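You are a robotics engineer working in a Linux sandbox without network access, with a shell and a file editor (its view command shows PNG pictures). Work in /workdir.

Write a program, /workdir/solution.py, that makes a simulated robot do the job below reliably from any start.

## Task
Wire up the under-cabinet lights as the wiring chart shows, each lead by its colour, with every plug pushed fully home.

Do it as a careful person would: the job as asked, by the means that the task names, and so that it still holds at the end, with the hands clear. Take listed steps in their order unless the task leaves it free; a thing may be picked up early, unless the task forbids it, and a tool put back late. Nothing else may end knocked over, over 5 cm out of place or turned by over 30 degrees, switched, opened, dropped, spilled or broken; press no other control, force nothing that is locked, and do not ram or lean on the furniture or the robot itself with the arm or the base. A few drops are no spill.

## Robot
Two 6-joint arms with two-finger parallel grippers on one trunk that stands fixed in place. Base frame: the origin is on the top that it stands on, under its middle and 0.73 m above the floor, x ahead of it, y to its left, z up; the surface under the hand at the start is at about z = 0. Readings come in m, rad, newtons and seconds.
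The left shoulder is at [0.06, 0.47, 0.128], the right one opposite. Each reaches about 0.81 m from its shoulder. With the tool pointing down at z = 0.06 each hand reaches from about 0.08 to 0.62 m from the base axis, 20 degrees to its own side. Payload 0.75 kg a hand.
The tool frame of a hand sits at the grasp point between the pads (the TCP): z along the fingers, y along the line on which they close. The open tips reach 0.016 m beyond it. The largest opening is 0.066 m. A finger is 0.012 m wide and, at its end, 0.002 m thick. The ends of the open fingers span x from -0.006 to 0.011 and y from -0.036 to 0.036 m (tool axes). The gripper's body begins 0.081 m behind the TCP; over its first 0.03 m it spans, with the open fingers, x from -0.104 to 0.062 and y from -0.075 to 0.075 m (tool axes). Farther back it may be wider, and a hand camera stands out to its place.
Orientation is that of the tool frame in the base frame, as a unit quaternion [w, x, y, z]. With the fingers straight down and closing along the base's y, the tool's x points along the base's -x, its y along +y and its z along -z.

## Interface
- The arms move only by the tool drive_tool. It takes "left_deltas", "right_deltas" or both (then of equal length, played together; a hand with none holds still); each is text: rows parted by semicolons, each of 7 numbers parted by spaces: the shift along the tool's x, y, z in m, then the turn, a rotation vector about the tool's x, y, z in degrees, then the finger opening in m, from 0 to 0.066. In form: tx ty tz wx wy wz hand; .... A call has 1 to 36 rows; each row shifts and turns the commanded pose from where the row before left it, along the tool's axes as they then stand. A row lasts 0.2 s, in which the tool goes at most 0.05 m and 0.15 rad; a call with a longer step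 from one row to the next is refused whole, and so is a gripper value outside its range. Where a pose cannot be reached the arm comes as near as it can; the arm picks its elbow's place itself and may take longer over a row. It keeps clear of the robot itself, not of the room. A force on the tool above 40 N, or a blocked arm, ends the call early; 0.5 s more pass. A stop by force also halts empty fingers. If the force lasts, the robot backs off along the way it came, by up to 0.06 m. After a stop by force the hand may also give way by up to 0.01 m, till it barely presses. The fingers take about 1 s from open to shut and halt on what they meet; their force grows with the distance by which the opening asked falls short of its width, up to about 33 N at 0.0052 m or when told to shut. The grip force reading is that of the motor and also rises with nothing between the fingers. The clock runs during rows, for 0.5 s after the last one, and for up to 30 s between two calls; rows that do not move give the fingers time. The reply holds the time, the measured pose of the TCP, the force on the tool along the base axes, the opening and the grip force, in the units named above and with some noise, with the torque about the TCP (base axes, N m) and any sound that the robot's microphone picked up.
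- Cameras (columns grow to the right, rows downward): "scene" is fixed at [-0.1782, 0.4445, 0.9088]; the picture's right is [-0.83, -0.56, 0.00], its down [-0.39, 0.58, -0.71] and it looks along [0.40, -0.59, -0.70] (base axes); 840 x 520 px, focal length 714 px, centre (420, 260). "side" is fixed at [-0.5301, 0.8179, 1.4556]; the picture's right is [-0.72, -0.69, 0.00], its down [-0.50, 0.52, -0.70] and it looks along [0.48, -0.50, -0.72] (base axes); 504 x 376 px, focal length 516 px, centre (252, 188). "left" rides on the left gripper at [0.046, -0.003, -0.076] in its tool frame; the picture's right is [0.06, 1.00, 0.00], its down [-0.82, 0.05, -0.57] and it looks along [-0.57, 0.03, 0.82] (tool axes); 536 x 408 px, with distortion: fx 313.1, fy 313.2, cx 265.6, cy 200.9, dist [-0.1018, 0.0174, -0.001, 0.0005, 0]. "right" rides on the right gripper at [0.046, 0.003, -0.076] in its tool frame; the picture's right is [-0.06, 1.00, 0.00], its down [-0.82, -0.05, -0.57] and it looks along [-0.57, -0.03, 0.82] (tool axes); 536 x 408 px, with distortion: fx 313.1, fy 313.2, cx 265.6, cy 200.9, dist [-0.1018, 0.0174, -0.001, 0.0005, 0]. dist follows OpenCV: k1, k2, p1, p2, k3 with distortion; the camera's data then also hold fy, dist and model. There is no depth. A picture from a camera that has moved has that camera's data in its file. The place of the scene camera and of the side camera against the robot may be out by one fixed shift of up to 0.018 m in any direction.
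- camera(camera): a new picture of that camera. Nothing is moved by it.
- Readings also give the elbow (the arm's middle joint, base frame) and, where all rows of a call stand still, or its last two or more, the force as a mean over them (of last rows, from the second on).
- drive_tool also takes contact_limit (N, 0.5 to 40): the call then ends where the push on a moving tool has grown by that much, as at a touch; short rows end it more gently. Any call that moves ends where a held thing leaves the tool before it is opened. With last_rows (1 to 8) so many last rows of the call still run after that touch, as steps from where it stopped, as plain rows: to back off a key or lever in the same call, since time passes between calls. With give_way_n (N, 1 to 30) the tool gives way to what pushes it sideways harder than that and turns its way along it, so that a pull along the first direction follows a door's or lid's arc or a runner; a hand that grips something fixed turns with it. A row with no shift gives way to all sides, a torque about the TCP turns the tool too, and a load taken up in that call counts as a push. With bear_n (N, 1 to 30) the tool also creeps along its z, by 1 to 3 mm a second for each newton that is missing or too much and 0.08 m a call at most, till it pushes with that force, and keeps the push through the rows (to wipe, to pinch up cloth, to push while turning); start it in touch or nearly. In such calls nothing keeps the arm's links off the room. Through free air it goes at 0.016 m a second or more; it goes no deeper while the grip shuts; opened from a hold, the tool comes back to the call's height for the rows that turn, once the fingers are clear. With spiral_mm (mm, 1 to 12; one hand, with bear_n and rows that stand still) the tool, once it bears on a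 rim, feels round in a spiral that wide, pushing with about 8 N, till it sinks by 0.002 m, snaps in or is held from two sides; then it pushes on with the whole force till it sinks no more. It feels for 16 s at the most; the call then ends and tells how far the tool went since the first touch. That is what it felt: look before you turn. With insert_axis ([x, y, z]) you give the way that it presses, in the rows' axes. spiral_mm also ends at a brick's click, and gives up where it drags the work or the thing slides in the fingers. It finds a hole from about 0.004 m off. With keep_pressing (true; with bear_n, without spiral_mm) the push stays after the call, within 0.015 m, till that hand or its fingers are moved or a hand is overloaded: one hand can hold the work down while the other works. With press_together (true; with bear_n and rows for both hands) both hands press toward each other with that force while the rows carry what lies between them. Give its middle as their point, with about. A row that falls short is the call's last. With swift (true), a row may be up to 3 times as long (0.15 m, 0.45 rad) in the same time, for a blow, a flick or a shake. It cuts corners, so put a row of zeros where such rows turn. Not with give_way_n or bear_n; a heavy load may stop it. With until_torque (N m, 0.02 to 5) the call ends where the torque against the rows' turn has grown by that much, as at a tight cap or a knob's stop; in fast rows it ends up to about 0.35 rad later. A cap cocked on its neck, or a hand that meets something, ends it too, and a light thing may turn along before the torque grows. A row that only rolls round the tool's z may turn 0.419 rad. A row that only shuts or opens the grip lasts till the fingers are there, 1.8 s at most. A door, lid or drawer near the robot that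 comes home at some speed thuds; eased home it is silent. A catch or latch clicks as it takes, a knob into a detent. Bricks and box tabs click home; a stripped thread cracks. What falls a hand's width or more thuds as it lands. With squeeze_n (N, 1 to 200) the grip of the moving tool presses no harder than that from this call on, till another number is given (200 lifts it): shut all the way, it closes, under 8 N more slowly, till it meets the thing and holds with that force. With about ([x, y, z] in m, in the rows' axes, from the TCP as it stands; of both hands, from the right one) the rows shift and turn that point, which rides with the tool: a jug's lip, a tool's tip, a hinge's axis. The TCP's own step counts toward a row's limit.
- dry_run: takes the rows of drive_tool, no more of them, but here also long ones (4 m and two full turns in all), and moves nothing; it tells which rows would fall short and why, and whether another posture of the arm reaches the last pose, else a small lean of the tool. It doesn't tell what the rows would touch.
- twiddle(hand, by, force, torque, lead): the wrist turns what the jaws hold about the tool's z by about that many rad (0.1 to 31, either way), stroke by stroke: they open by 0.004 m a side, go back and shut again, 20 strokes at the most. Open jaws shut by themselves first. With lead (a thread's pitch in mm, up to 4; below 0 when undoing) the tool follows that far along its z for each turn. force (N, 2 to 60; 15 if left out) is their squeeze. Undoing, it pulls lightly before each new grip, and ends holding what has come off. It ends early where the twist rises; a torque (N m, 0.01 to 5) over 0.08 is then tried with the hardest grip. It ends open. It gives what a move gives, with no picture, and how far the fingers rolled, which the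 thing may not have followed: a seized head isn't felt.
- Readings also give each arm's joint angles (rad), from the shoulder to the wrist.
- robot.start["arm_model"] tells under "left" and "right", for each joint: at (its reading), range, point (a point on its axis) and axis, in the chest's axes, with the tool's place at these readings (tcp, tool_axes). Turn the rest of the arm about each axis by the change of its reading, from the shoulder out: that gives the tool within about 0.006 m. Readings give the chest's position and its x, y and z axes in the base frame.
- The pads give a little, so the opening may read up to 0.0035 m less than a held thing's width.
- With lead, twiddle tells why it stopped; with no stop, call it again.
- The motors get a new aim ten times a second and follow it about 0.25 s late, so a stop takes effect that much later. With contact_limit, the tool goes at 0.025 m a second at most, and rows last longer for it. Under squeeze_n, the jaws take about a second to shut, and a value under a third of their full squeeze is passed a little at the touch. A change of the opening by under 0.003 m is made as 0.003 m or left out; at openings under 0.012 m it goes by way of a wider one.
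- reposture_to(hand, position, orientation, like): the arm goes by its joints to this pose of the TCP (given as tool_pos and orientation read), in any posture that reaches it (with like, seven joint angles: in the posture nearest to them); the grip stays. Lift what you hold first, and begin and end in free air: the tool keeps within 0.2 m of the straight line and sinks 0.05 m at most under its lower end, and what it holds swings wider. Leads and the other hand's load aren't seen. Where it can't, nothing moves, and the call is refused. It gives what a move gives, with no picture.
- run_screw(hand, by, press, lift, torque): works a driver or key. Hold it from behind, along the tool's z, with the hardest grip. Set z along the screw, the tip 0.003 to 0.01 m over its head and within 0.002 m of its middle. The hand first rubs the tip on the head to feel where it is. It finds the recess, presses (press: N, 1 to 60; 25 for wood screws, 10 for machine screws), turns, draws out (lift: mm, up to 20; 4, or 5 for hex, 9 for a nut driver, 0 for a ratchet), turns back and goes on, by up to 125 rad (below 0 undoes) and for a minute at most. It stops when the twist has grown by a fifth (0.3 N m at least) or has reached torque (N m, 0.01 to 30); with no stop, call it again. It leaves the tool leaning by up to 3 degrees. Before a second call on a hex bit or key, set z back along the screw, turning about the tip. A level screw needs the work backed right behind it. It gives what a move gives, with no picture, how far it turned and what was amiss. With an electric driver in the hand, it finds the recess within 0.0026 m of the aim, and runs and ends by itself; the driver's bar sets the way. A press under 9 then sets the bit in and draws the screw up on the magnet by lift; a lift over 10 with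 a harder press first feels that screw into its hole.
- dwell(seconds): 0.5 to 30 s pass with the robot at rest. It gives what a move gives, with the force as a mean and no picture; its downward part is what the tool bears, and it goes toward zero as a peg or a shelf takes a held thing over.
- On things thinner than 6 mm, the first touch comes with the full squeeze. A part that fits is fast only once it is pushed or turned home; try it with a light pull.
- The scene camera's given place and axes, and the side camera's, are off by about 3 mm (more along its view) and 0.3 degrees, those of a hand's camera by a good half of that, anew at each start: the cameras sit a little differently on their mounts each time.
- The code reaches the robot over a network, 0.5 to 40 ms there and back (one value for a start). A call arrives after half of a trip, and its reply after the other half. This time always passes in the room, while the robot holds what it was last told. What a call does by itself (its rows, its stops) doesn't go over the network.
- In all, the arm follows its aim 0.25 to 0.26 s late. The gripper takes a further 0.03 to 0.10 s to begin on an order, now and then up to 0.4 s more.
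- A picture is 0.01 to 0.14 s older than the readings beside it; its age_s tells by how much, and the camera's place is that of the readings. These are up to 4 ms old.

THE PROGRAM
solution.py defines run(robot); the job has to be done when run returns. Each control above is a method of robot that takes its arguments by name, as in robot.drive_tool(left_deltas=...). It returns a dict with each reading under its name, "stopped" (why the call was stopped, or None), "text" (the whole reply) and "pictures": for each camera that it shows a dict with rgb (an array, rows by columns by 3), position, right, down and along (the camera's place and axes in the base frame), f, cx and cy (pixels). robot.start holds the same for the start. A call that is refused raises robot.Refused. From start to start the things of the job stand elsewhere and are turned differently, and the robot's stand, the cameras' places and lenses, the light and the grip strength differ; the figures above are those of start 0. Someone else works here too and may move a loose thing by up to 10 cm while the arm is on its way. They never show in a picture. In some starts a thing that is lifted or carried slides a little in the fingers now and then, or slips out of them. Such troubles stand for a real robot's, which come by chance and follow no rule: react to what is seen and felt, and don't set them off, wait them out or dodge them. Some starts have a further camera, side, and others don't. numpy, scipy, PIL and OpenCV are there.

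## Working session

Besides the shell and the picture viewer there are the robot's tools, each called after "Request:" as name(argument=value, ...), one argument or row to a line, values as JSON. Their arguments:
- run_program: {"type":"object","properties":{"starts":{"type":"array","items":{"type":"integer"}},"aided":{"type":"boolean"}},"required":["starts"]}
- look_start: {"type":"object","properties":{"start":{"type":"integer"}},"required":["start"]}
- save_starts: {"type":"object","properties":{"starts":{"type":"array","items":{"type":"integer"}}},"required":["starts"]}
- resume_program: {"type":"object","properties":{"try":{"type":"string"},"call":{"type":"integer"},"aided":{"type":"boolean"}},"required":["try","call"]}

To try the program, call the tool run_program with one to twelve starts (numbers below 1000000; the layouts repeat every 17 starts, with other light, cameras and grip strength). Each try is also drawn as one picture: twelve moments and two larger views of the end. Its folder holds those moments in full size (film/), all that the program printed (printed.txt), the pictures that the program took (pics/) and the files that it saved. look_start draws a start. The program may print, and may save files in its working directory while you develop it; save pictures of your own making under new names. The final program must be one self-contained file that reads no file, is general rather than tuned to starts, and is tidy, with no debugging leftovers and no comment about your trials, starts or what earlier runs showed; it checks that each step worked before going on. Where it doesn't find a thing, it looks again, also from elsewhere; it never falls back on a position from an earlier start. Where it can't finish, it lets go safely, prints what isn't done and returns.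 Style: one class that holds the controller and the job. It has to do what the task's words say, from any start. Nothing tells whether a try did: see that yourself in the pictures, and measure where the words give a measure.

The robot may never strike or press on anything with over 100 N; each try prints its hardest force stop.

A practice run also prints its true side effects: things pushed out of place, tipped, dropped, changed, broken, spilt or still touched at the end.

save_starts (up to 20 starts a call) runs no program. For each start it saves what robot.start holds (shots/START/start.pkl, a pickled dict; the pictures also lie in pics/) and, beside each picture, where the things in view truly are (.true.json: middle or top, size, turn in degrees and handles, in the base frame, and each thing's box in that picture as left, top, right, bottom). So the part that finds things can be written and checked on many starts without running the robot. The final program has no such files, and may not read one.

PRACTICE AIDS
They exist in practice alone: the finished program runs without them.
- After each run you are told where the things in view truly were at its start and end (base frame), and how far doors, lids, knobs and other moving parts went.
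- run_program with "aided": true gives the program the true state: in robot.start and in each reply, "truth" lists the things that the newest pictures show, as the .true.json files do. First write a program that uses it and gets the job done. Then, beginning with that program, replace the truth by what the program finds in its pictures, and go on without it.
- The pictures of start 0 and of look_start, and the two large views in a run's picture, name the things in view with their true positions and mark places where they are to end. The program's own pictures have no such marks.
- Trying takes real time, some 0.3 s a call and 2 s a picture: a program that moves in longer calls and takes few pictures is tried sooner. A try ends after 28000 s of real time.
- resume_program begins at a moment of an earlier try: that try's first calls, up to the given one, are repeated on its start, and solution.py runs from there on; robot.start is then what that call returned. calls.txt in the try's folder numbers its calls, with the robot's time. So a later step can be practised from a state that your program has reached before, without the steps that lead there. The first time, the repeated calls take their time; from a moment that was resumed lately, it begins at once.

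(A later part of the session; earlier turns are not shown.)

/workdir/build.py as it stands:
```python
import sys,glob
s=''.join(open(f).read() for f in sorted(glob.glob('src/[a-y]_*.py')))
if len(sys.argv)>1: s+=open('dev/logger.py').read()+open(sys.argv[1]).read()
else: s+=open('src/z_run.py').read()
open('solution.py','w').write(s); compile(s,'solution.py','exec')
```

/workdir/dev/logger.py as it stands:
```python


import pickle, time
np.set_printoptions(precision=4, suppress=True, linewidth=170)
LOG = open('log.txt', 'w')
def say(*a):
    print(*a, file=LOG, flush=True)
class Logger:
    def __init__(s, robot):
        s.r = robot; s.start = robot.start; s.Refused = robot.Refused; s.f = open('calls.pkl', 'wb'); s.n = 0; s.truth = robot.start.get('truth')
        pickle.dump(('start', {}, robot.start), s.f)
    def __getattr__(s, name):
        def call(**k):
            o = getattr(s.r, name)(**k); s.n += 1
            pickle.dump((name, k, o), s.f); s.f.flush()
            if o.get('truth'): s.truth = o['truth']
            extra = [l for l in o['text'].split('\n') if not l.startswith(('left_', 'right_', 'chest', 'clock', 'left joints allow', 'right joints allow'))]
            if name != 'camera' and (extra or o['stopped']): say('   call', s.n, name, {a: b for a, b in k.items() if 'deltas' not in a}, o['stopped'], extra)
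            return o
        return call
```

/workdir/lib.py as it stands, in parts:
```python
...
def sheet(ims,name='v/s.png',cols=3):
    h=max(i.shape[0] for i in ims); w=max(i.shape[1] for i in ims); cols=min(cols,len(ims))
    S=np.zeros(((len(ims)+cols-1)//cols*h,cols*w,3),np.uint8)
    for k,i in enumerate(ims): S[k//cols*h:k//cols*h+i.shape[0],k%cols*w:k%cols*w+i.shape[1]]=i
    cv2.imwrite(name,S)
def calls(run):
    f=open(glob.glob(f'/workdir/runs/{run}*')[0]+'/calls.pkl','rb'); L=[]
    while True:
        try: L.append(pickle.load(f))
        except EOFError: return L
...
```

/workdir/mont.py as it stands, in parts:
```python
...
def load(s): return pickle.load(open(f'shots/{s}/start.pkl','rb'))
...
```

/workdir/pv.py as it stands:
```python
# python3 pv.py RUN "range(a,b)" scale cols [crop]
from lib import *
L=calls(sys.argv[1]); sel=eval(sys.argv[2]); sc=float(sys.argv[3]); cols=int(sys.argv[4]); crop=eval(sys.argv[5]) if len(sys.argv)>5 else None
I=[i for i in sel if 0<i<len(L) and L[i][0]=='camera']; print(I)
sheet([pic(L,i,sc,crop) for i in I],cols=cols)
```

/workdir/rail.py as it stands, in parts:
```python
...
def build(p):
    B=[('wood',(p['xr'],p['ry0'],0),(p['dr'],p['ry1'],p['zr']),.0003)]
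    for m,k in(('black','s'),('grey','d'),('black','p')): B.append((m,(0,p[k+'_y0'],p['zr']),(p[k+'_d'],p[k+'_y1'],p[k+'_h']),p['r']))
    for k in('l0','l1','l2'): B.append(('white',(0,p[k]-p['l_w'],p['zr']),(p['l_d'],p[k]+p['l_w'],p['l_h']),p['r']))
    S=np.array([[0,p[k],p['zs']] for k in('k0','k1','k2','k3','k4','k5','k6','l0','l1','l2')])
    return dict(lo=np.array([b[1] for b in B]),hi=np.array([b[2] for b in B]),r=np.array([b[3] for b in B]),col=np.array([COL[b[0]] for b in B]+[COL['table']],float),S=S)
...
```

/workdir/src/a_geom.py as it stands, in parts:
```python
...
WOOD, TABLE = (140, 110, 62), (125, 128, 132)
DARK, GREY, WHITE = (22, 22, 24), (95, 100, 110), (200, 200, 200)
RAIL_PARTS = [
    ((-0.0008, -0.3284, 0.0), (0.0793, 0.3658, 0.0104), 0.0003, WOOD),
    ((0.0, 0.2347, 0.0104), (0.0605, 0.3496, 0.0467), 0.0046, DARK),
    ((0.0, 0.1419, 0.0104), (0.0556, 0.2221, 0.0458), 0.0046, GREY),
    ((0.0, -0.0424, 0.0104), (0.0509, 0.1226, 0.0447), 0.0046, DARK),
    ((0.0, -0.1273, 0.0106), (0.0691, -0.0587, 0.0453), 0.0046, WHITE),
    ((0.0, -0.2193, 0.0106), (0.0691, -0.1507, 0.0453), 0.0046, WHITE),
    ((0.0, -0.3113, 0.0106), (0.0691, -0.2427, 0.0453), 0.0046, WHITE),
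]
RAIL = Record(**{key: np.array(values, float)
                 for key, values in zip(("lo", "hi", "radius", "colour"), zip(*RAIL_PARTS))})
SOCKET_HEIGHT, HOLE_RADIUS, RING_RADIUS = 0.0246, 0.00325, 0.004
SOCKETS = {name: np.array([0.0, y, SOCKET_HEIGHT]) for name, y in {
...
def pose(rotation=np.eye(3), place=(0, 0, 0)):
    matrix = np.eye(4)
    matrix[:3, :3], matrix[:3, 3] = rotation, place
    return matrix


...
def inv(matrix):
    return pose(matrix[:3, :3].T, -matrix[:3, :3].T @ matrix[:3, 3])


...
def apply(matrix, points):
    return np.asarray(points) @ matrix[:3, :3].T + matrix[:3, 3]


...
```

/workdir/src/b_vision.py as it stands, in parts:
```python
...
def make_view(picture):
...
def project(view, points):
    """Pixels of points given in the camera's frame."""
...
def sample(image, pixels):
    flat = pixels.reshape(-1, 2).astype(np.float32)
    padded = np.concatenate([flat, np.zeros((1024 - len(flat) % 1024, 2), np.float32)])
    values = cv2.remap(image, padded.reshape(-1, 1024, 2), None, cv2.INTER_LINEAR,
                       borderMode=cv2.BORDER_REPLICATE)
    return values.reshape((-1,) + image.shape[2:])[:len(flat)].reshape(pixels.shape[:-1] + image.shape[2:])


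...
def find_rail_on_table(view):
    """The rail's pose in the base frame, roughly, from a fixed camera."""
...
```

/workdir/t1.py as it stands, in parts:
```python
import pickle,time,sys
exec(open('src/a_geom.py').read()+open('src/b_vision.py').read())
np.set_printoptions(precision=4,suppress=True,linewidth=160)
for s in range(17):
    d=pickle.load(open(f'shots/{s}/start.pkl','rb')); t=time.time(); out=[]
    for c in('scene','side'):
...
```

```bash
cd /workdir && cat runs/004_start0/log.txt | cut -c1-330; python3 pv.py 004 "range(8,64)" 0.75 4
```

```text
1 move  None err [0.1 1.5 2.8] [ 0.6 -0.2 -0.3] F [0.4 0.  4. ] gap 0.0659 lag [[1, 3, 0, -9, -3, -3], [1, 3, 6, 0, 0, 0]]
2 look  True share 0.90 sup 233 sur 1.3 socks 3
3 move  None err [-0.1 -3.3 -2. ] [-0.7  0.   0.1] F [-4.3 -5.6 -1.9] gap 0.0659 lag [[1, 3, -10, -3, -3, -3], [2, 5, 6, 0, -2, 4]]
4 look  True share 0.85 sup 391 sur 0.9 socks 8
5 move  None err [-1.4  0.9 -5.8] [-0.9  0.8 -0.1] F [ 4.2  7.1 -0.2] gap 0.0659 lag [[-4, -14, -10, -10, -14, -3], [2, 5, 12, 0, -2, 9]]
6 look  True share 0.83 sup 273 sur 0.5 socks 6
{'name': 'black lead', 'centre': [0.325, -0.023, 0.003], 'corners': [[0.393, -0.013, 0.006], [0.284, -0.009, 0.002], [0.279, -0.036, 0.002], [0.362, -0.055, 0.006]], 'top_z': 0.006}
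blue [(array([-0.0585,  0.0492,  0.0061]), 17), (array([-0.0438, -0.0006,  0.0061]), 17)]
8 move hover None err [6.  4.6 6. ] [ 0.8 -0.8  0.1] F [1.1 1.7 3.2] gap 0.0399 lag [[-4, -14, -10, -10, -14, -3], [2, 5, 12, 0, -2, 9]]
9 look hover True share 0.91 sup 130 sur 0.5 socks 3
   plug [ 0.0035 -0.0083 -1.7812] 0.6891891891891891 102.0
10 move low None err [ 0.1 -1.8 -1.1] [-0.2 -0.2  0.2] F [-0.6  1.2  3.6] gap 0.026 lag [[-2, -14, -10, 0, -8, -3], [2, 6, 6, 0, -2, 6]]
11 move low None err [0.6 0.6 0.1] [0.1 0.1 0. ] F [-5.3 -5.9 -0.1] gap 0.026 lag [[-2, -14, -7, -7, -8, 4], [4, 4, 6, -7, -2, 6]]
12 move down None err [1.4 0.7 1.3] [-0.   0.1  0.1] F [1.  0.9 4. ] gap 0.026 lag [[-2, -14, -7, -18, -15, 4], [6, 3, 14, -7, -2, 20]]
13 move down None err [0.2 0.6 0.1] [-0.  -0.2 -0.2] F [ 6.5  5.  -0.8] gap 0.026 lag [[-2, -15, -7, -5, -15, 4], [3, 3, 14, -5, -2, 4]]
14 look down True share 0.86 sup 48 sur 0.6 socks 1
gap 0.0107 32.6
16 look gripped True share 0.94 sup 39 sur 0.2 socks 1
   in hand [ 2.7  0.6 -2. ] [-0.  -1.9  0.1] share 1.00 sup 135
17 move carry None err [0.9 0.4 8.6] [ 0.3 -0.6 -0.1] F [-4.4 -3.8  1. ] gap 0.0107 lag [[-3, -15, -7, -6, -15, 4], [3, 3, 14, -5, -2, 6]]
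18 look pre True share 0.76 sup 63 sur 0.5 socks 1
   in hand [ 0.4 -0.  -0.3] [-0.  -0.5  0.2] share 0.99 sup 132
19 move align None err [ 1.1 -0.5  0.3] [-0.2 -0.3  0.1] F [-5.4 -4.2  0.3] gap 0.0107 lag [[-3, -15, -7, -6, -15, 0], [3, 3, 14, 5, 0, 6]]
20 move align None err [0.5 0.1 0.1] [ 0.1  0.  -0.3] F [-4.5 -4.8 -0.7] gap 0.0107 lag [[-3, -15, -5, -6, -15, -4], [3, 3, 14, 4, 0, 6]]
21 look pre True share 0.67 sup 25 sur 0.4 socks 0
   in hand [ 0.1 -0.  -0.1] [-0.  -0.3  0. ] share 0.99 sup 131
22 move align None err [-0.3 -0.  -0.2] [ 0.1  0.4 -0.2] F [-5.3 -5.5  1. ] gap 0.0107 lag [[-1, -15, -2, -7, -15, 4], [3, 2, 14, -7, -6, 6]]
23 look pre True share 0.76 sup 29 sur 0.2 socks 0
   in hand [ 0.  -0.  -0.1] [-0.  -0.4  0. ] share 0.94 sup 128
   tip [-3.6347 -0.1073 -0.3558]
   call 24 drive_tool {'bear_n': 25, 'spiral_mm': 4, 'insert_axis': [-0.9270779518686123, 0.008693020652738668, 0.3747677981777931]} stopped in row 3 (right hand): it sank and bears again, or is held from two sides; the commanded pose is now the measured one ['the right tool went since the first touch: [0.0079, -0.0001, -0.0018]
24 spiral stopped in row 3 (right hand): it sank and bears again, or is held from two sides; the commanded pose is now the measured one tip [12.4  1.1 -3.3] F [-1.8 -2.2  0.2] gap 0.0109
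25 look in True share 0.54 sup 57 sur 0.2 socks 1
   in hand [-1.1  0.1  1. ] [ 0.1 -3.5 -0.9] share 0.92 sup 126
25 spiral after tip [11.   0.5 -0.6] F [-1.8 -2.2  0.2] gap 0.0109
26 spiral opened tip [11.   0.2 -0.6] F [-2.2 -2.2 -0.7] gap 0.0258
27 look open True share 0.60 sup 62 sur 0.1 socks 1
28 move up None err [-0.3 -0.9 -1.6] [-0.2 -0.4  0.1] F [ 0.9  0.4 -6.3] gap 0.0298 lag [[-1, -14, -11, -7, -15, -5], [1, 2, 14, 5, 4, 6]]
30 look up True share 0.67 sup 182 sur 0.2 socks 4
blue [(array([-0.0179,  0.0282,  0.0259]), 1), (array([-0.0445, -0.0012,  0.0059]), 17)]
32 move hover None err [ 1.2 -0.4  7.8] [ 0.6 -1.2  0.5] F [ 1.7 -0.4  3.9] gap 0.0399 lag [[-1, -14, -11, -7, -15, -5], [3, 9, 14, 5, 4, 6]]
33 look hover True share 0.84 sup 63 sur 0.5 socks 1
   plug [ 0.0036 -0.008  -1.3129] 0.7808219178082192 114.0
34 move low None err [-1.5  0.2 -1.7] [-0.1 -0.3  0.3] F [0.3 2.2 3.9] gap 0.0258 lag [[-5, -14, -11, 7, -4, -5], [3, 9, 5, 7, 4, -5]]
35 move low None err [ 1.5 -0.8  0.7] [ 0.   0.4 -0.2] F [-4.7 -4.7 -0.3] gap 0.0258 lag [[1, -14, -3, -10, -4, 12], [3, 9, 5, -10, -4, 12]]
36 move low None err [ 0.7 -0.3  0.8] [ 0.1 -0.1 -0.1] F [ 6.5  4.2 -2.7] gap 0.0258 lag [[1, -13, -3, -10, -4, 11], [4, 9, 6, -10, -4, 11]]
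37 move down None err [-0.5 -0.4  0.3] [ 0.2 -0.1  0.1] F [0.2 0.9 4.4] gap 0.0258 lag [[1, -13, -3, -13, 1, 11], [5, 12, 2, -10, 1, 16]]
38 look down False share 0.88 sup 17 sur 0.5 socks 0
gap 0.0107 33.3
40 look gripped False share 0.70 sup 7 sur 0.3 socks 0
   in hand [ 2.8  0.4 -2.2] [-0.  -2.1  0.1] share 1.00 sup 136
41 move carry None err [1.4 2.1 8.7] [ 0.6 -0.9 -0.4] F [2.1 1.2 3.6] gap 0.0107 lag [[-4, -13, -3, -13, -8, 6], [5, 12, 7, -10, 1, 16]]
42 look pre True share 0.74 sup 60 sur 0.3 socks 1
   in hand [ 0.5  0.  -0.4] [-0.  -0.3  0.2] share 1.00 sup 130
43 move align None err [-1.6 -1.6 -2.6] [-0.2  0.3  0. ] F [-5.8 -3.6  0.3] gap 0.0107 lag [[-1, -13, -10, -13, -8, 9], [5, 9, 7, -10, 4, 16]]
44 move align None err [-0.1  1.1  1.1] [ 0.  -0.2 -0.2] F [ 1.4 -0.8 -4.9] gap 0.0107 lag [[-1, -11, -9, -3, -8, 3], [0, 9, 7, -3, 2, 3]]
45 move align None err [1.4 2.4 1.3] [ 0.5 -0.5 -0.2] F [-3.5 -1.7  2.6] gap 0.0107 lag [[-5, -11, -9, -3, 0, -10], [0, 10, 7, 1, 2, 3]]
46 move align None err [-0.1 -1.4 -0.9] [-0.   0.2  0.4] F [0.5 0.3 1.1] gap 0.0107 lag [[1, -11, -9, -10, 0, 12], [1, 10, 5, -10, 4, 12]]
47 move align None err [ 0.2 -0.6 -0.2] [-0.1  0.  -0.2] F [-5.2 -2.9  0. ] gap 0.0107 lag [[1, -11, -8, -7, 0, 7], [2, 10, 5, -7, 2, 7]]
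48 look pre True share 0.82 sup 57 sur 0.4 socks 1
   in hand [-0.   0.1  0.1] [0.  0.1 0.1] share 0.96 sup 126
49 move align None err [-0.3  0.2 -0.8] [-0.1  0.2 -0.3] F [-5.5 -2.7 -0.1] gap 0.0107 lag [[-1, -11, -6, -7, -4, -3], [2, 7, 5, -5, -4, 7]]
50 move align None err [0.2 0.4 0.3] [-0.2 -0.1  0.2] F [ 7.3  3.3 -2.1] gap 0.0107 lag [[-3, -11, -6, 1, -4, -5], [2, 7, 5, 1, -4, 7]]
51 look pre True share 0.77 sup 28 sur 0.1 socks 0
   in hand [-0. -0.  0.] [-0.  -0.3 -0. ] share 1.00 sup 130
   tip [-3.114   0.3007  0.5321]
52 plain None tip [-2.5 -0.9  0.4] F [-1.5  0.9 -1.4] gap 0.0107
53 plain None tip [-0.8 -1.   1.7] F [-5.6 -1.3 -0.2] gap 0.0107
54 plain None tip [ 2.2 -0.2  2.7] F [-7.8 -2.5  0.4] gap 0.0107
55 plain None tip [ 3.9 -0.   1.2] F [-9.2 -3.6 -1.6] gap 0.0107
56 plain None tip [5.4 0.1 1. ] F [-11.5  -5.2   0.5] gap 0.0107
57 plain None tip [ 5.9 -0.   0.7] F [-17.4  -4.8   3.9] gap 0.0107
58 plain None tip [6.9 0.3 0.4] F [-22.6  -6.5   7.8] gap 0.0107
59 plain None tip [ 9.8  0.1 -0.3] F [-20.3  -5.4   6.4] gap 0.0107
   call 60 drive_tool {} None ['heard: snap']
60 plain None tip [11.3  0.2 -0.5] F [-24.8  -7.7   8.9] gap 0.0107
61 look in True share 0.62 sup 84 sur 0.5 socks 2
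   in hand [-0.5  0.   0.1] [ 0.1  0.  -0.4] share 0.94 sup 126
61 plain after tip [10.4  0.1 -0.2] F [-24.8  -7.7   8.9] gap 0.0107
62 plain opened tip [18.3 -0.2  3.1] F [-8.  -1.6  2.9] gap 0.026
63 look open True share 0.51 sup 85 sur 0.2 socks 2
64 move up None err [ 0.5 -0.4 -2.2] [-0.   0.1  0. ] F [ 1.  -0.6 -4.7] gap 0.03 lag [[-3, -16, -7, 1, -4, -3], [4, 7, 5, 1, 1, 7]]
66 look up True share 0.63 sup 110 sur 0.5 socks 2
yellow [(array([-0.1368, -0.0393,  0.0059]), -7), (array([-0.1429, -0.0914,  0.0059]), -7)]
68 move hover None err [1.  0.7 7.9] [ 0.9 -0.8 -0.4] F [1.1 0.8 4.3] gap 0.0399 lag [[-3, -16, -7, 0, -8, -3], [4, 8, 7, 1, 1, 7]]
69 look hover True share 0.77 sup 71 sur 0.8 socks 1
   plug [ 0.0027 -0.0061 -1.5748] 0.9722222222222222 140.0
70 move low None err [ 0.3  0.  -0.8] [ 0.3 -0.1 -0.2] F [-0.5  1.   3.1] gap 0.026 lag [[-1, -16, -7, 4, -2, -3], [4, 7, 5, 4, 1, -3]]
71 move down None err [0.7 1.  3. ] [0.2 0.  0.2] F [-2.5 -0.1 11.2] gap 0.0262 lag [[-1, -16, -7, -9, -7, -3], [5, 15, 10, 4, 1, 16]]
72 move down None err [0.4 1.4 1.9] [ 0.4 -0.5  0.4] F [-4.5 -0.9 16.1] gap 0.0267 lag [[-1, -16, -7, -1, -2, -3], [2, 21, 7, 4, 1, 11]]
73 move down None err [0.5 1.5 1.5] [-0.2 -0.1  0.2] F [-11.3  -8.   16. ] gap 0.0267 lag [[-5, -16, 0, -1, -7, 2], [2, 22, 7, 2, -7, 11]]
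74 look down True share 0.72 sup 24 sur 0.5 socks 0
gap 0.0109 33.5
76 look gripped False share 0.50 sup 3 sur 0.1 socks 0
   in hand [-1.4  0.3 -2.6] [-0.  -1.7  0.3] share 0.89 sup 125
77 move carry None err [-1.1 -2.7 -6.3] [-0.1  0.7 -0.1] F [-3.7 -1.7  1.9] gap 0.0107 lag [[-5, -16, -8, -5, -7, 2], [2, 22, 7, 2, 3, 11]]
78 look pre True share 0.55 sup 39 sur 0.5 socks 1
   in hand [ 0.7 -0.1 -0.4] [-0.1 -0.4 -0.1] share 0.94 sup 133
79 move align None err [-0.2 -2.1 -5.3] [-0.3  0.4 -0.6] F [-6.6 -3.9  0.4] gap 0.0107 lag [[-3, -16, -10, -5, -7, -10], [2, 9, 7, 7, 5, 11]]
80 move align None err [0.2 0.1 1.1] [-0.2  0.1  0.2] F [ 0.7 -0.9 -6. ] gap 0.0107 lag [[-3, -15, -6, -5, -7, -1], [3, 9, 7, 4, -1, 11]]
81 move align None err [0.7 0.1 1.1] [ 0.  -0.2 -0.2] F [ 7.5  5.  -2.2] gap 0.0107 lag [[-3, -15, -6, -2, -9, -1], [3, 9, 9, 4, -1, 6]]
82 move align None err [-1.5  0.7 -1.7] [0.3 0.1 0.3] F [0.4 0.9 2.9] gap 0.0107 lag [[-3, -15, -6, -2, 2, 4], [3, 10, 3, -2, 2, 6]]
83 move align None err [-0.5 -0.3 -1.4] [-0.2  0.2 -0.5] F [-5.1 -4.7  0.2] gap 0.0107 lag [[-3, -15, -4, 2, -4, -6], [0, 5, 3, 2, -4, -6]]
84 look pre True share 0.51 sup 48 sur 0.6 socks 1
   in hand [ 0.1 -0.   0.1] [-0.1 -0.1 -0. ] share 0.97 sup 136
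85 move align None err [-1.6 -0.6 -0.7] [-0.1 -0.  -0.2] F [-5.7 -3.5  1.2] gap 0.0107 lag [[-6, -15, -10, 2, -5, -19], [0, 7, 3, 10, -4, -6]]
86 move align None err [ 0.1 -0.3  0.4] [0.4 0.2 0.2] F [-5.1 -3.7  1.3] gap 0.0107 lag [[0, -15, -12, -6, 2, 0], [0, 10, 3, -6, 2, 0]]
87 look pre False share 0.48 sup 51 sur 0.7 socks 1
   in hand [-0.1  0.   0. ] [-0.  -0.1 -0. ] share 0.99 sup 138
   tip [-3.1318  0.2839  0.4279]
88 bear None tip [6.  0.3 0.5] F [-15.9  -7.8   5.2] gap 0.0107
   call 89 drive_tool {'bear_n': 16, 'insert_axis': [-0.9225724888933751, -0.003989485050665209, 0.3858031709902284]} None ['heard: snap']
89 bear None tip [10.8  0.3 -0.9] F [-23.5 -10.9  11.8] gap 0.0107
   call 90 drive_tool {'bear_n': 25, 'insert_axis': [-0.9225724888933751, -0.003989485050665209, 0.3858031709902284]} stopped in row 4 (right hand): the force on the tool passed its limit at 40 N (the readings are from after the stop); the commanded pose is now the measured one ['stops so far: 1, the hardest at 40 N', 'stopped i
90 bear stopped in row 4 (right hand): the force on the tool passed its limit at 40 N (the readings are from after the stop); the commanded pose is now the measured one tip [11.   0.3 -1.7] F [-0.7  0.3  3.2] gap 0.0107
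91 look in False share 0.46 sup 51 sur 0.4 socks 1
   in hand [-0.6  0.   0.4] [ 0.2 -3.1 -0.3] share 0.99 sup 139
91 bear after tip [10.3  0.5  0. ] F [-0.7  0.3  3.2] gap 0.0107
   call 92 drive_tool {} None ['stops so far: 1, the hardest at 40 N']
92 bear opened tip [11.5  0.8  0.4] F [3.  2.4 1.1] gap 0.0258
93 look open False share 0.42 sup 53 sur 0.3 socks 1
   call 94 drive_tool {} None ['stops so far: 1, the hardest at 40 N']
94 move up None err [ 2.9 -1.6  1.4] [ 0.1 -0.3 -0. ] F [ 0.2 -0.1 -5.9] gap 0.0298 lag [[0, -15, -8, -6, 2, 5], [6, 10, 3, -4, 4, 5]]
   call 95 drive_tool {} None ['stops so far: 1, the hardest at 40 N']
96 look up True share 0.63 sup 91 sur 0.5 socks 1
yellow [(array([-0.0174, -0.0113,  0.026 ]), 1), (array([-0.1278, -0.1151,  0.006 ]), -49)]
   call 98 drive_tool {} None ['stops so far: 1, the hardest at 40 N']
98 move hover None err [2.1 0.4 6.7] [ 0.6 -1.4  0.3] F [1.1 1.  4.3] gap 0.0399 lag [[0, -15, -8, -6, 2, 4], [6, 10, 3, 1, 9, 5]]
99 look hover True share 0.72 sup 88 sur 0.8 socks 2
   plug [ 0.0016 -0.0063 -0.4347] 1.0 147.89469766701728
   call 100 drive_tool {} None ['stops so far: 1, the hardest at 40 N']
100 move low None err [0.5 0.6 0.8] [ 0.1 -0.2  0.1] F [0.5 0.3 4.2] gap 0.0258 lag [[-1, -15, -8, -5, 2, 0], [6, 12, 4, 1, 9, 5]]
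   call 101 drive_tool {} None ['stops so far: 1, the hardest at 40 N']
101 move down None err [ 0.9 -0.8  0.2] [-0.2 -0.2 -0.2] F [ 0.8  0.9 11.8] gap 0.0252 lag [[0, -15, -8, 2, 2, -3], [6, 11, 4, 2, 9, -3]]
102 look down True share 0.65 sup 47 sur 0.3 socks 1
   call 103 drive_tool {} None ['stops so far: 1, the hardest at 40 N']
gap 0.0107 33.2
104 look gripped True share 0.76 sup 41 sur 0.1 socks 1
   in hand [-0.3 -0.2 -1.4] [ 0.1 -2.   0. ] share 0.88 sup 117
   call 105 drive_tool {} None ['stops so far: 1, the hardest at 40 N']
105 move carry None err [-1.1  2.8 -2.9] [0.9 0.  0.1] F [-6.9 -0.4  0.9] gap 0.0107 lag [[0, -15, -16, -26, 2, -3], [6, 11, 4, 2, 10, 19]]
106 look pre True share 0.61 sup 34 sur 0.2 socks 1
   in hand [ 0.6  0.1 -0.7] [-0.1 -0.9 -0.1] share 0.99 sup 143
   call 107 drive_tool {} None ['stops so far: 1, the hardest at 40 N']
107 move align None err [ 0.5  1.5 -1.5] [ 0.1 -0.   0.2] F [-7.7  1.3 -0.1] gap 0.0107 lag [[0, -15, -17, -28, 2, -3], [3, 7, 4, 2, 15, 21]]
   call 108 drive_tool {} None ['stops so far: 1, the hardest at 40 N']
108 move align None err [0.7 0.3 1.4] [-0.  -0.  -0.1] F [ 0.8  0.8 -5.6] gap 0.0107 lag [[-2, -13, -13, -25, 2, -3], [3, 7, 4, 2, 10, 15]]
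   call 109 drive_tool {} None ['stops so far: 1, the hardest at 40 N']
109 move align None err [-0.7  3.7 -1. ] [ 1.  -0.1  0. ] F [0.9 0.5 2.9] gap 0.0107 lag [[-2, -13, -13, -26, 6, 14], [3, 7, -1, -26, 10, 15]]
   call 110 drive_tool {} None ['stops so far: 1, the hardest at 40 N']
110 move align None err [-1.3 -0.3 -1.5] [0.1 0.2 0.1] F [-5.7  0.4  0. ] gap 0.0107 lag [[0, -13, -16, -29, 6, 14], [3, 6, -1, -26, 11, 22]]
   call 111 drive_tool {} None ['stops so far: 1, the hardest at 40 N']
111 move align None err [ 0.9 -0.6  0.8] [-0.1 -0.   0.1] F [-0.1 -0.4 -5.9] gap 0.0107 lag [[0, -14, -12, -28, 6, 14], [4, 6, -1, -26, 8, 24]]
112 look pre True share 0.60 sup 39 sur 0.9 socks 1
   in hand [-0.  -0.1 -0.1] [-0.1 -0.5 -0. ] share 1.00 sup 146
   call 113 drive_tool {} None ['stops so far: 1, the hardest at 40 N']
113 move align None err [ 0.7 -0.3 -0.3] [-0.2  0.  -0.1] F [-6.5  1.3 -1. ] gap 0.0107 lag [[0, -14, -10, -28, 6, 14], [3, 3, -1, -21, 9, 18]]
   call 114 drive_tool {} None ['stops so far: 1, the hardest at 40 N']
114 move align None err [-0.4  0.3 -0.4] [ 0.1  0.3 -0.2] F [ 4.6 -0.3 -3.9] gap 0.0107 lag [[-1, -16, -10, -28, 4, 10], [3, 3, 0, -20, 4, 18]]
115 look pre True share 0.71 sup 41 sur 0.3 socks 1
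   in hand [-0.1  0.  -0. ] [-0.1 -0.2  0. ] share 1.00 sup 145
   tip [-3.6327  0.2406 -0.381 ]
   call 116 drive_tool {'bear_n': 25, 'spiral_mm': 4, 'insert_axis': [-0.9805413936646422, 0.00043966498243270245, 0.19631195074397534]} None ['the right tool went since the first touch: [0.0036, -0.0012, -0.0001]', 'stops so far: 1, the hardest at 40 N']
116 spiral None tip [6.6 0.4 0.2] F [-12.8  -1.6   1.7] gap 0.0107
117 look in True share 0.53 sup 42 sur 0.5 socks 1
   in hand [-0.4 -0.2  0.1] [-0.1  0.8  0.4] share 1.00 sup 141
117 spiral after tip [ 6.7  0.3 -0.2] F [-12.8  -1.6   1.7] gap 0.0107
   call 118 drive_tool {} None ['stops so far: 1, the hardest at 40 N']
118 spiral opened tip [14.8  3.7  3.6] F [-4.   0.7 -4.6] gap 0.0256
119 look open False share 0.48 sup 45 sur 0.3 socks 1
   call 120 drive_tool {} None ['stops so far: 1, the hardest at 40 N']
120 move up None err [25.6 -3.5  9.8] [ 3.7  0.4 -0. ] F [ 0.   0.2 -4.6] gap 0.0296 lag [[29, -40, 40, -40, -40, 40], [29, 3, 40, -40, -40, 40]]
   call 121 drive_tool {} None ['stops so far: 1, the hardest at 40 N']
122 look up True share 0.75 sup 88 sur 0.4 socks 1
[9, 14, 16, 18, 21, 23, 25, 27, 30, 31, 33, 38, 40, 42, 48, 51, 61, 63]
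```

View /workdir/v/s.png

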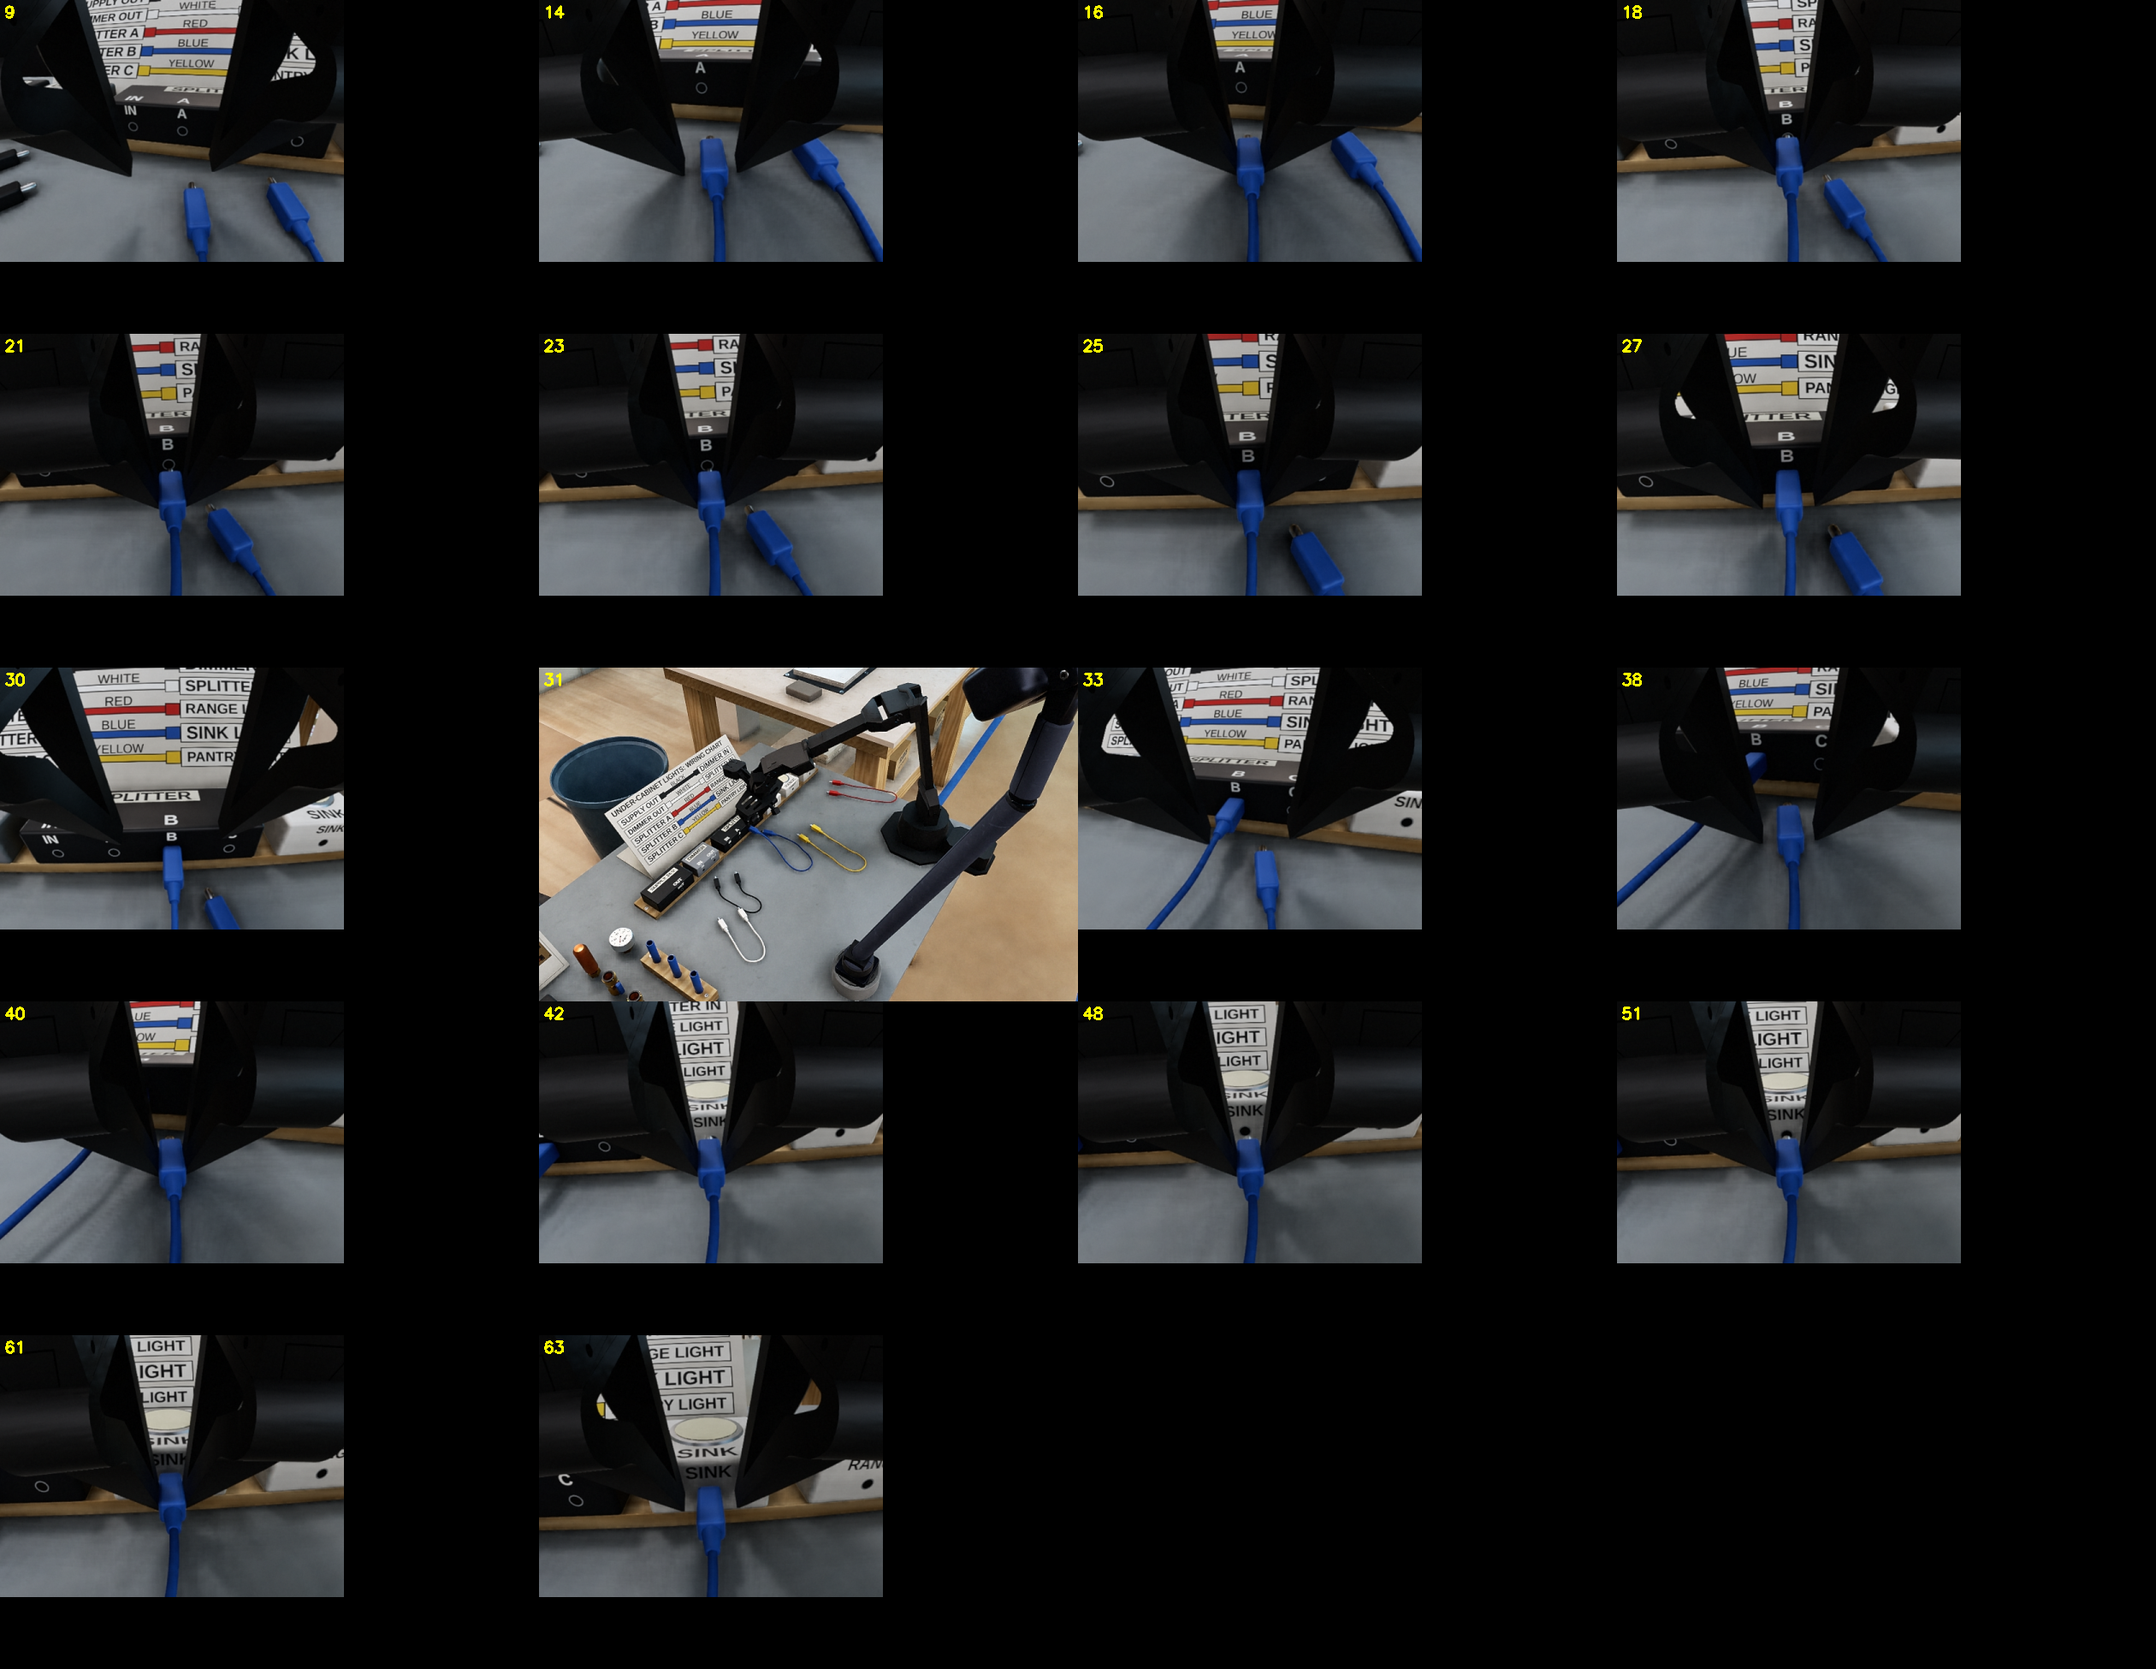

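```bash
cd /workdir
python3 pv.py 004 "(67,97,123)" 1 2; cp v/s.png v/s2.png;  python3 pv.py 004 "(9,14,16,23,69,99)" 1.3 3
```

```text
[67, 97, 123]
[9, 14, 16, 23, 69, 99]
```

View /workdir/v/s2.png

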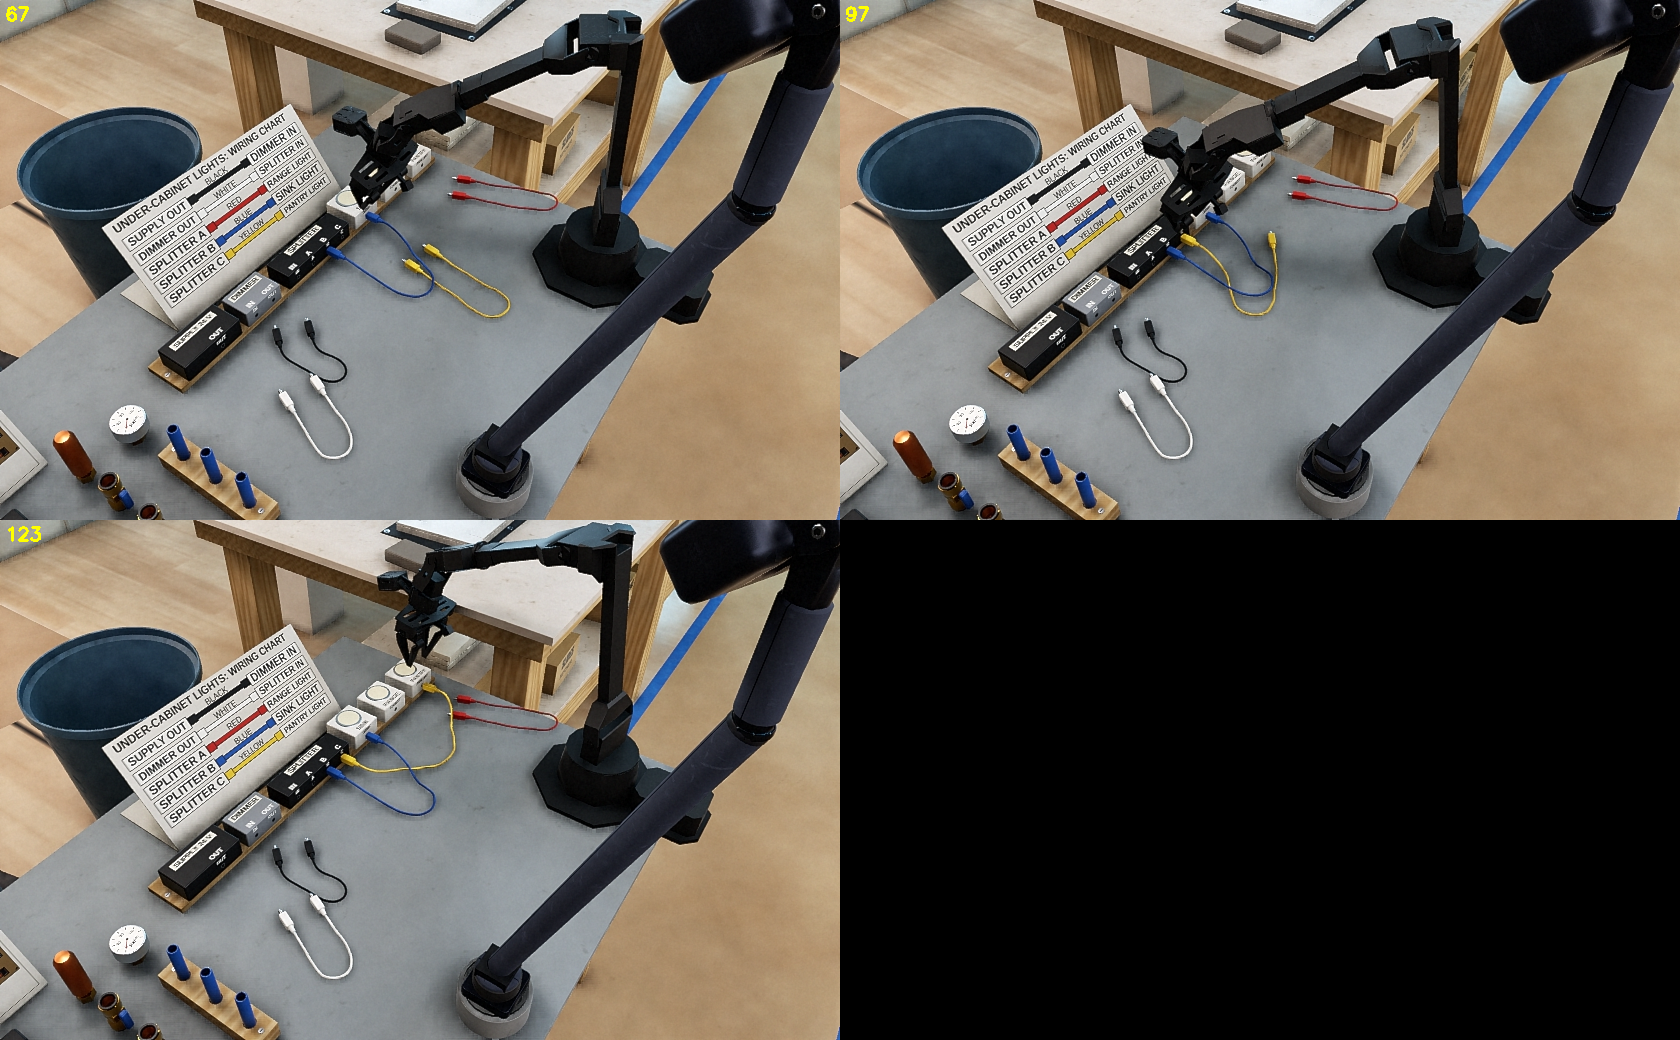

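```bash
cd /workdir && python3 - <<'EOF'
p='src/a_geom.py'; s=open(p).read()
a=s.index('RAIL_PARTS = ['); b=s.index('RAIL = Record')
s=s[:a]+'''RAIL_PARTS = [
    ((-0.0008, -0.3284, 0.0014), (0.0793, 0.3658, 0.0118), 0.0003, WOOD),
    ((0.0, 0.2347, 0.0118), (0.0605, 0.3496, 0.0481), 0.0046, DARK),
    ((0.0, 0.1419, 0.0118), (0.0556, 0.2221, 0.0472), 0.0046, GREY),
    ((0.0, -0.0424, 0.0118), (0.0509, 0.1226, 0.0461), 0.0046, DARK),
    ((0.0, -0.1273, 0.012), (0.0691, -0.0587, 0.0467), 0.0046, WHITE),
    ((0.0, -0.2193, 0.012), (0.0691, -0.1507, 0.0467), 0.0046, WHITE),
    ((0.0, -0.3113, 0.012), (0.0691, -0.2427, 0.0467), 0.0046, WHITE),
]
'''+s[b:]
s=s.replace('= 0.0246, 0.00325','= 0.026, 0.00325')
open(p,'w').write(s)
EOF
cat > t3.py <<'EOF'
from lib import *
import json
ims=[]
for s in range(17):
    d=pickle.load(open(f'shots/{s}/start.pkl','rb')); v=make_view(d['pictures']['scene'])
    R,sc=find_rail_on_table(v)
    tr=json.load(open(glob.glob(f'shots/{s}/pics/*scene.true.json')[0])); tr=tr if isinstance(tr,list) else tr['things']
    if s==0: print(tr[1])
    if s==11: R=pose(place=(.46,-.22,0))
    y,x=np.meshgrid(np.arange(.46,-.40,-.0015),np.arange(.02,-.33,-.0015))
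    o=sample(v.rgb,project(v,apply(inv(v.given)@R,np.stack([x,y,0*x+.006],-1))))
    im=np.ascontiguousarray(o[:,:,::-1]).astype(np.uint8); cv2.putText(im,str(s),(5,20),0,.6,(0,255,255),2); ims.append(im)
sheet(ims,cols=3)
EOF
python3 t3.py
```

```text
{'name': 'black plug', 'centre': [0.41, -0.026, 0.006], 'size': [0.012, 0.012, 0.046], 'yaw': -127.0, 'tilt': 90, 'foot_top_z': [0.0, 0.012], 'box': [272, 326, 283, 348]}
```

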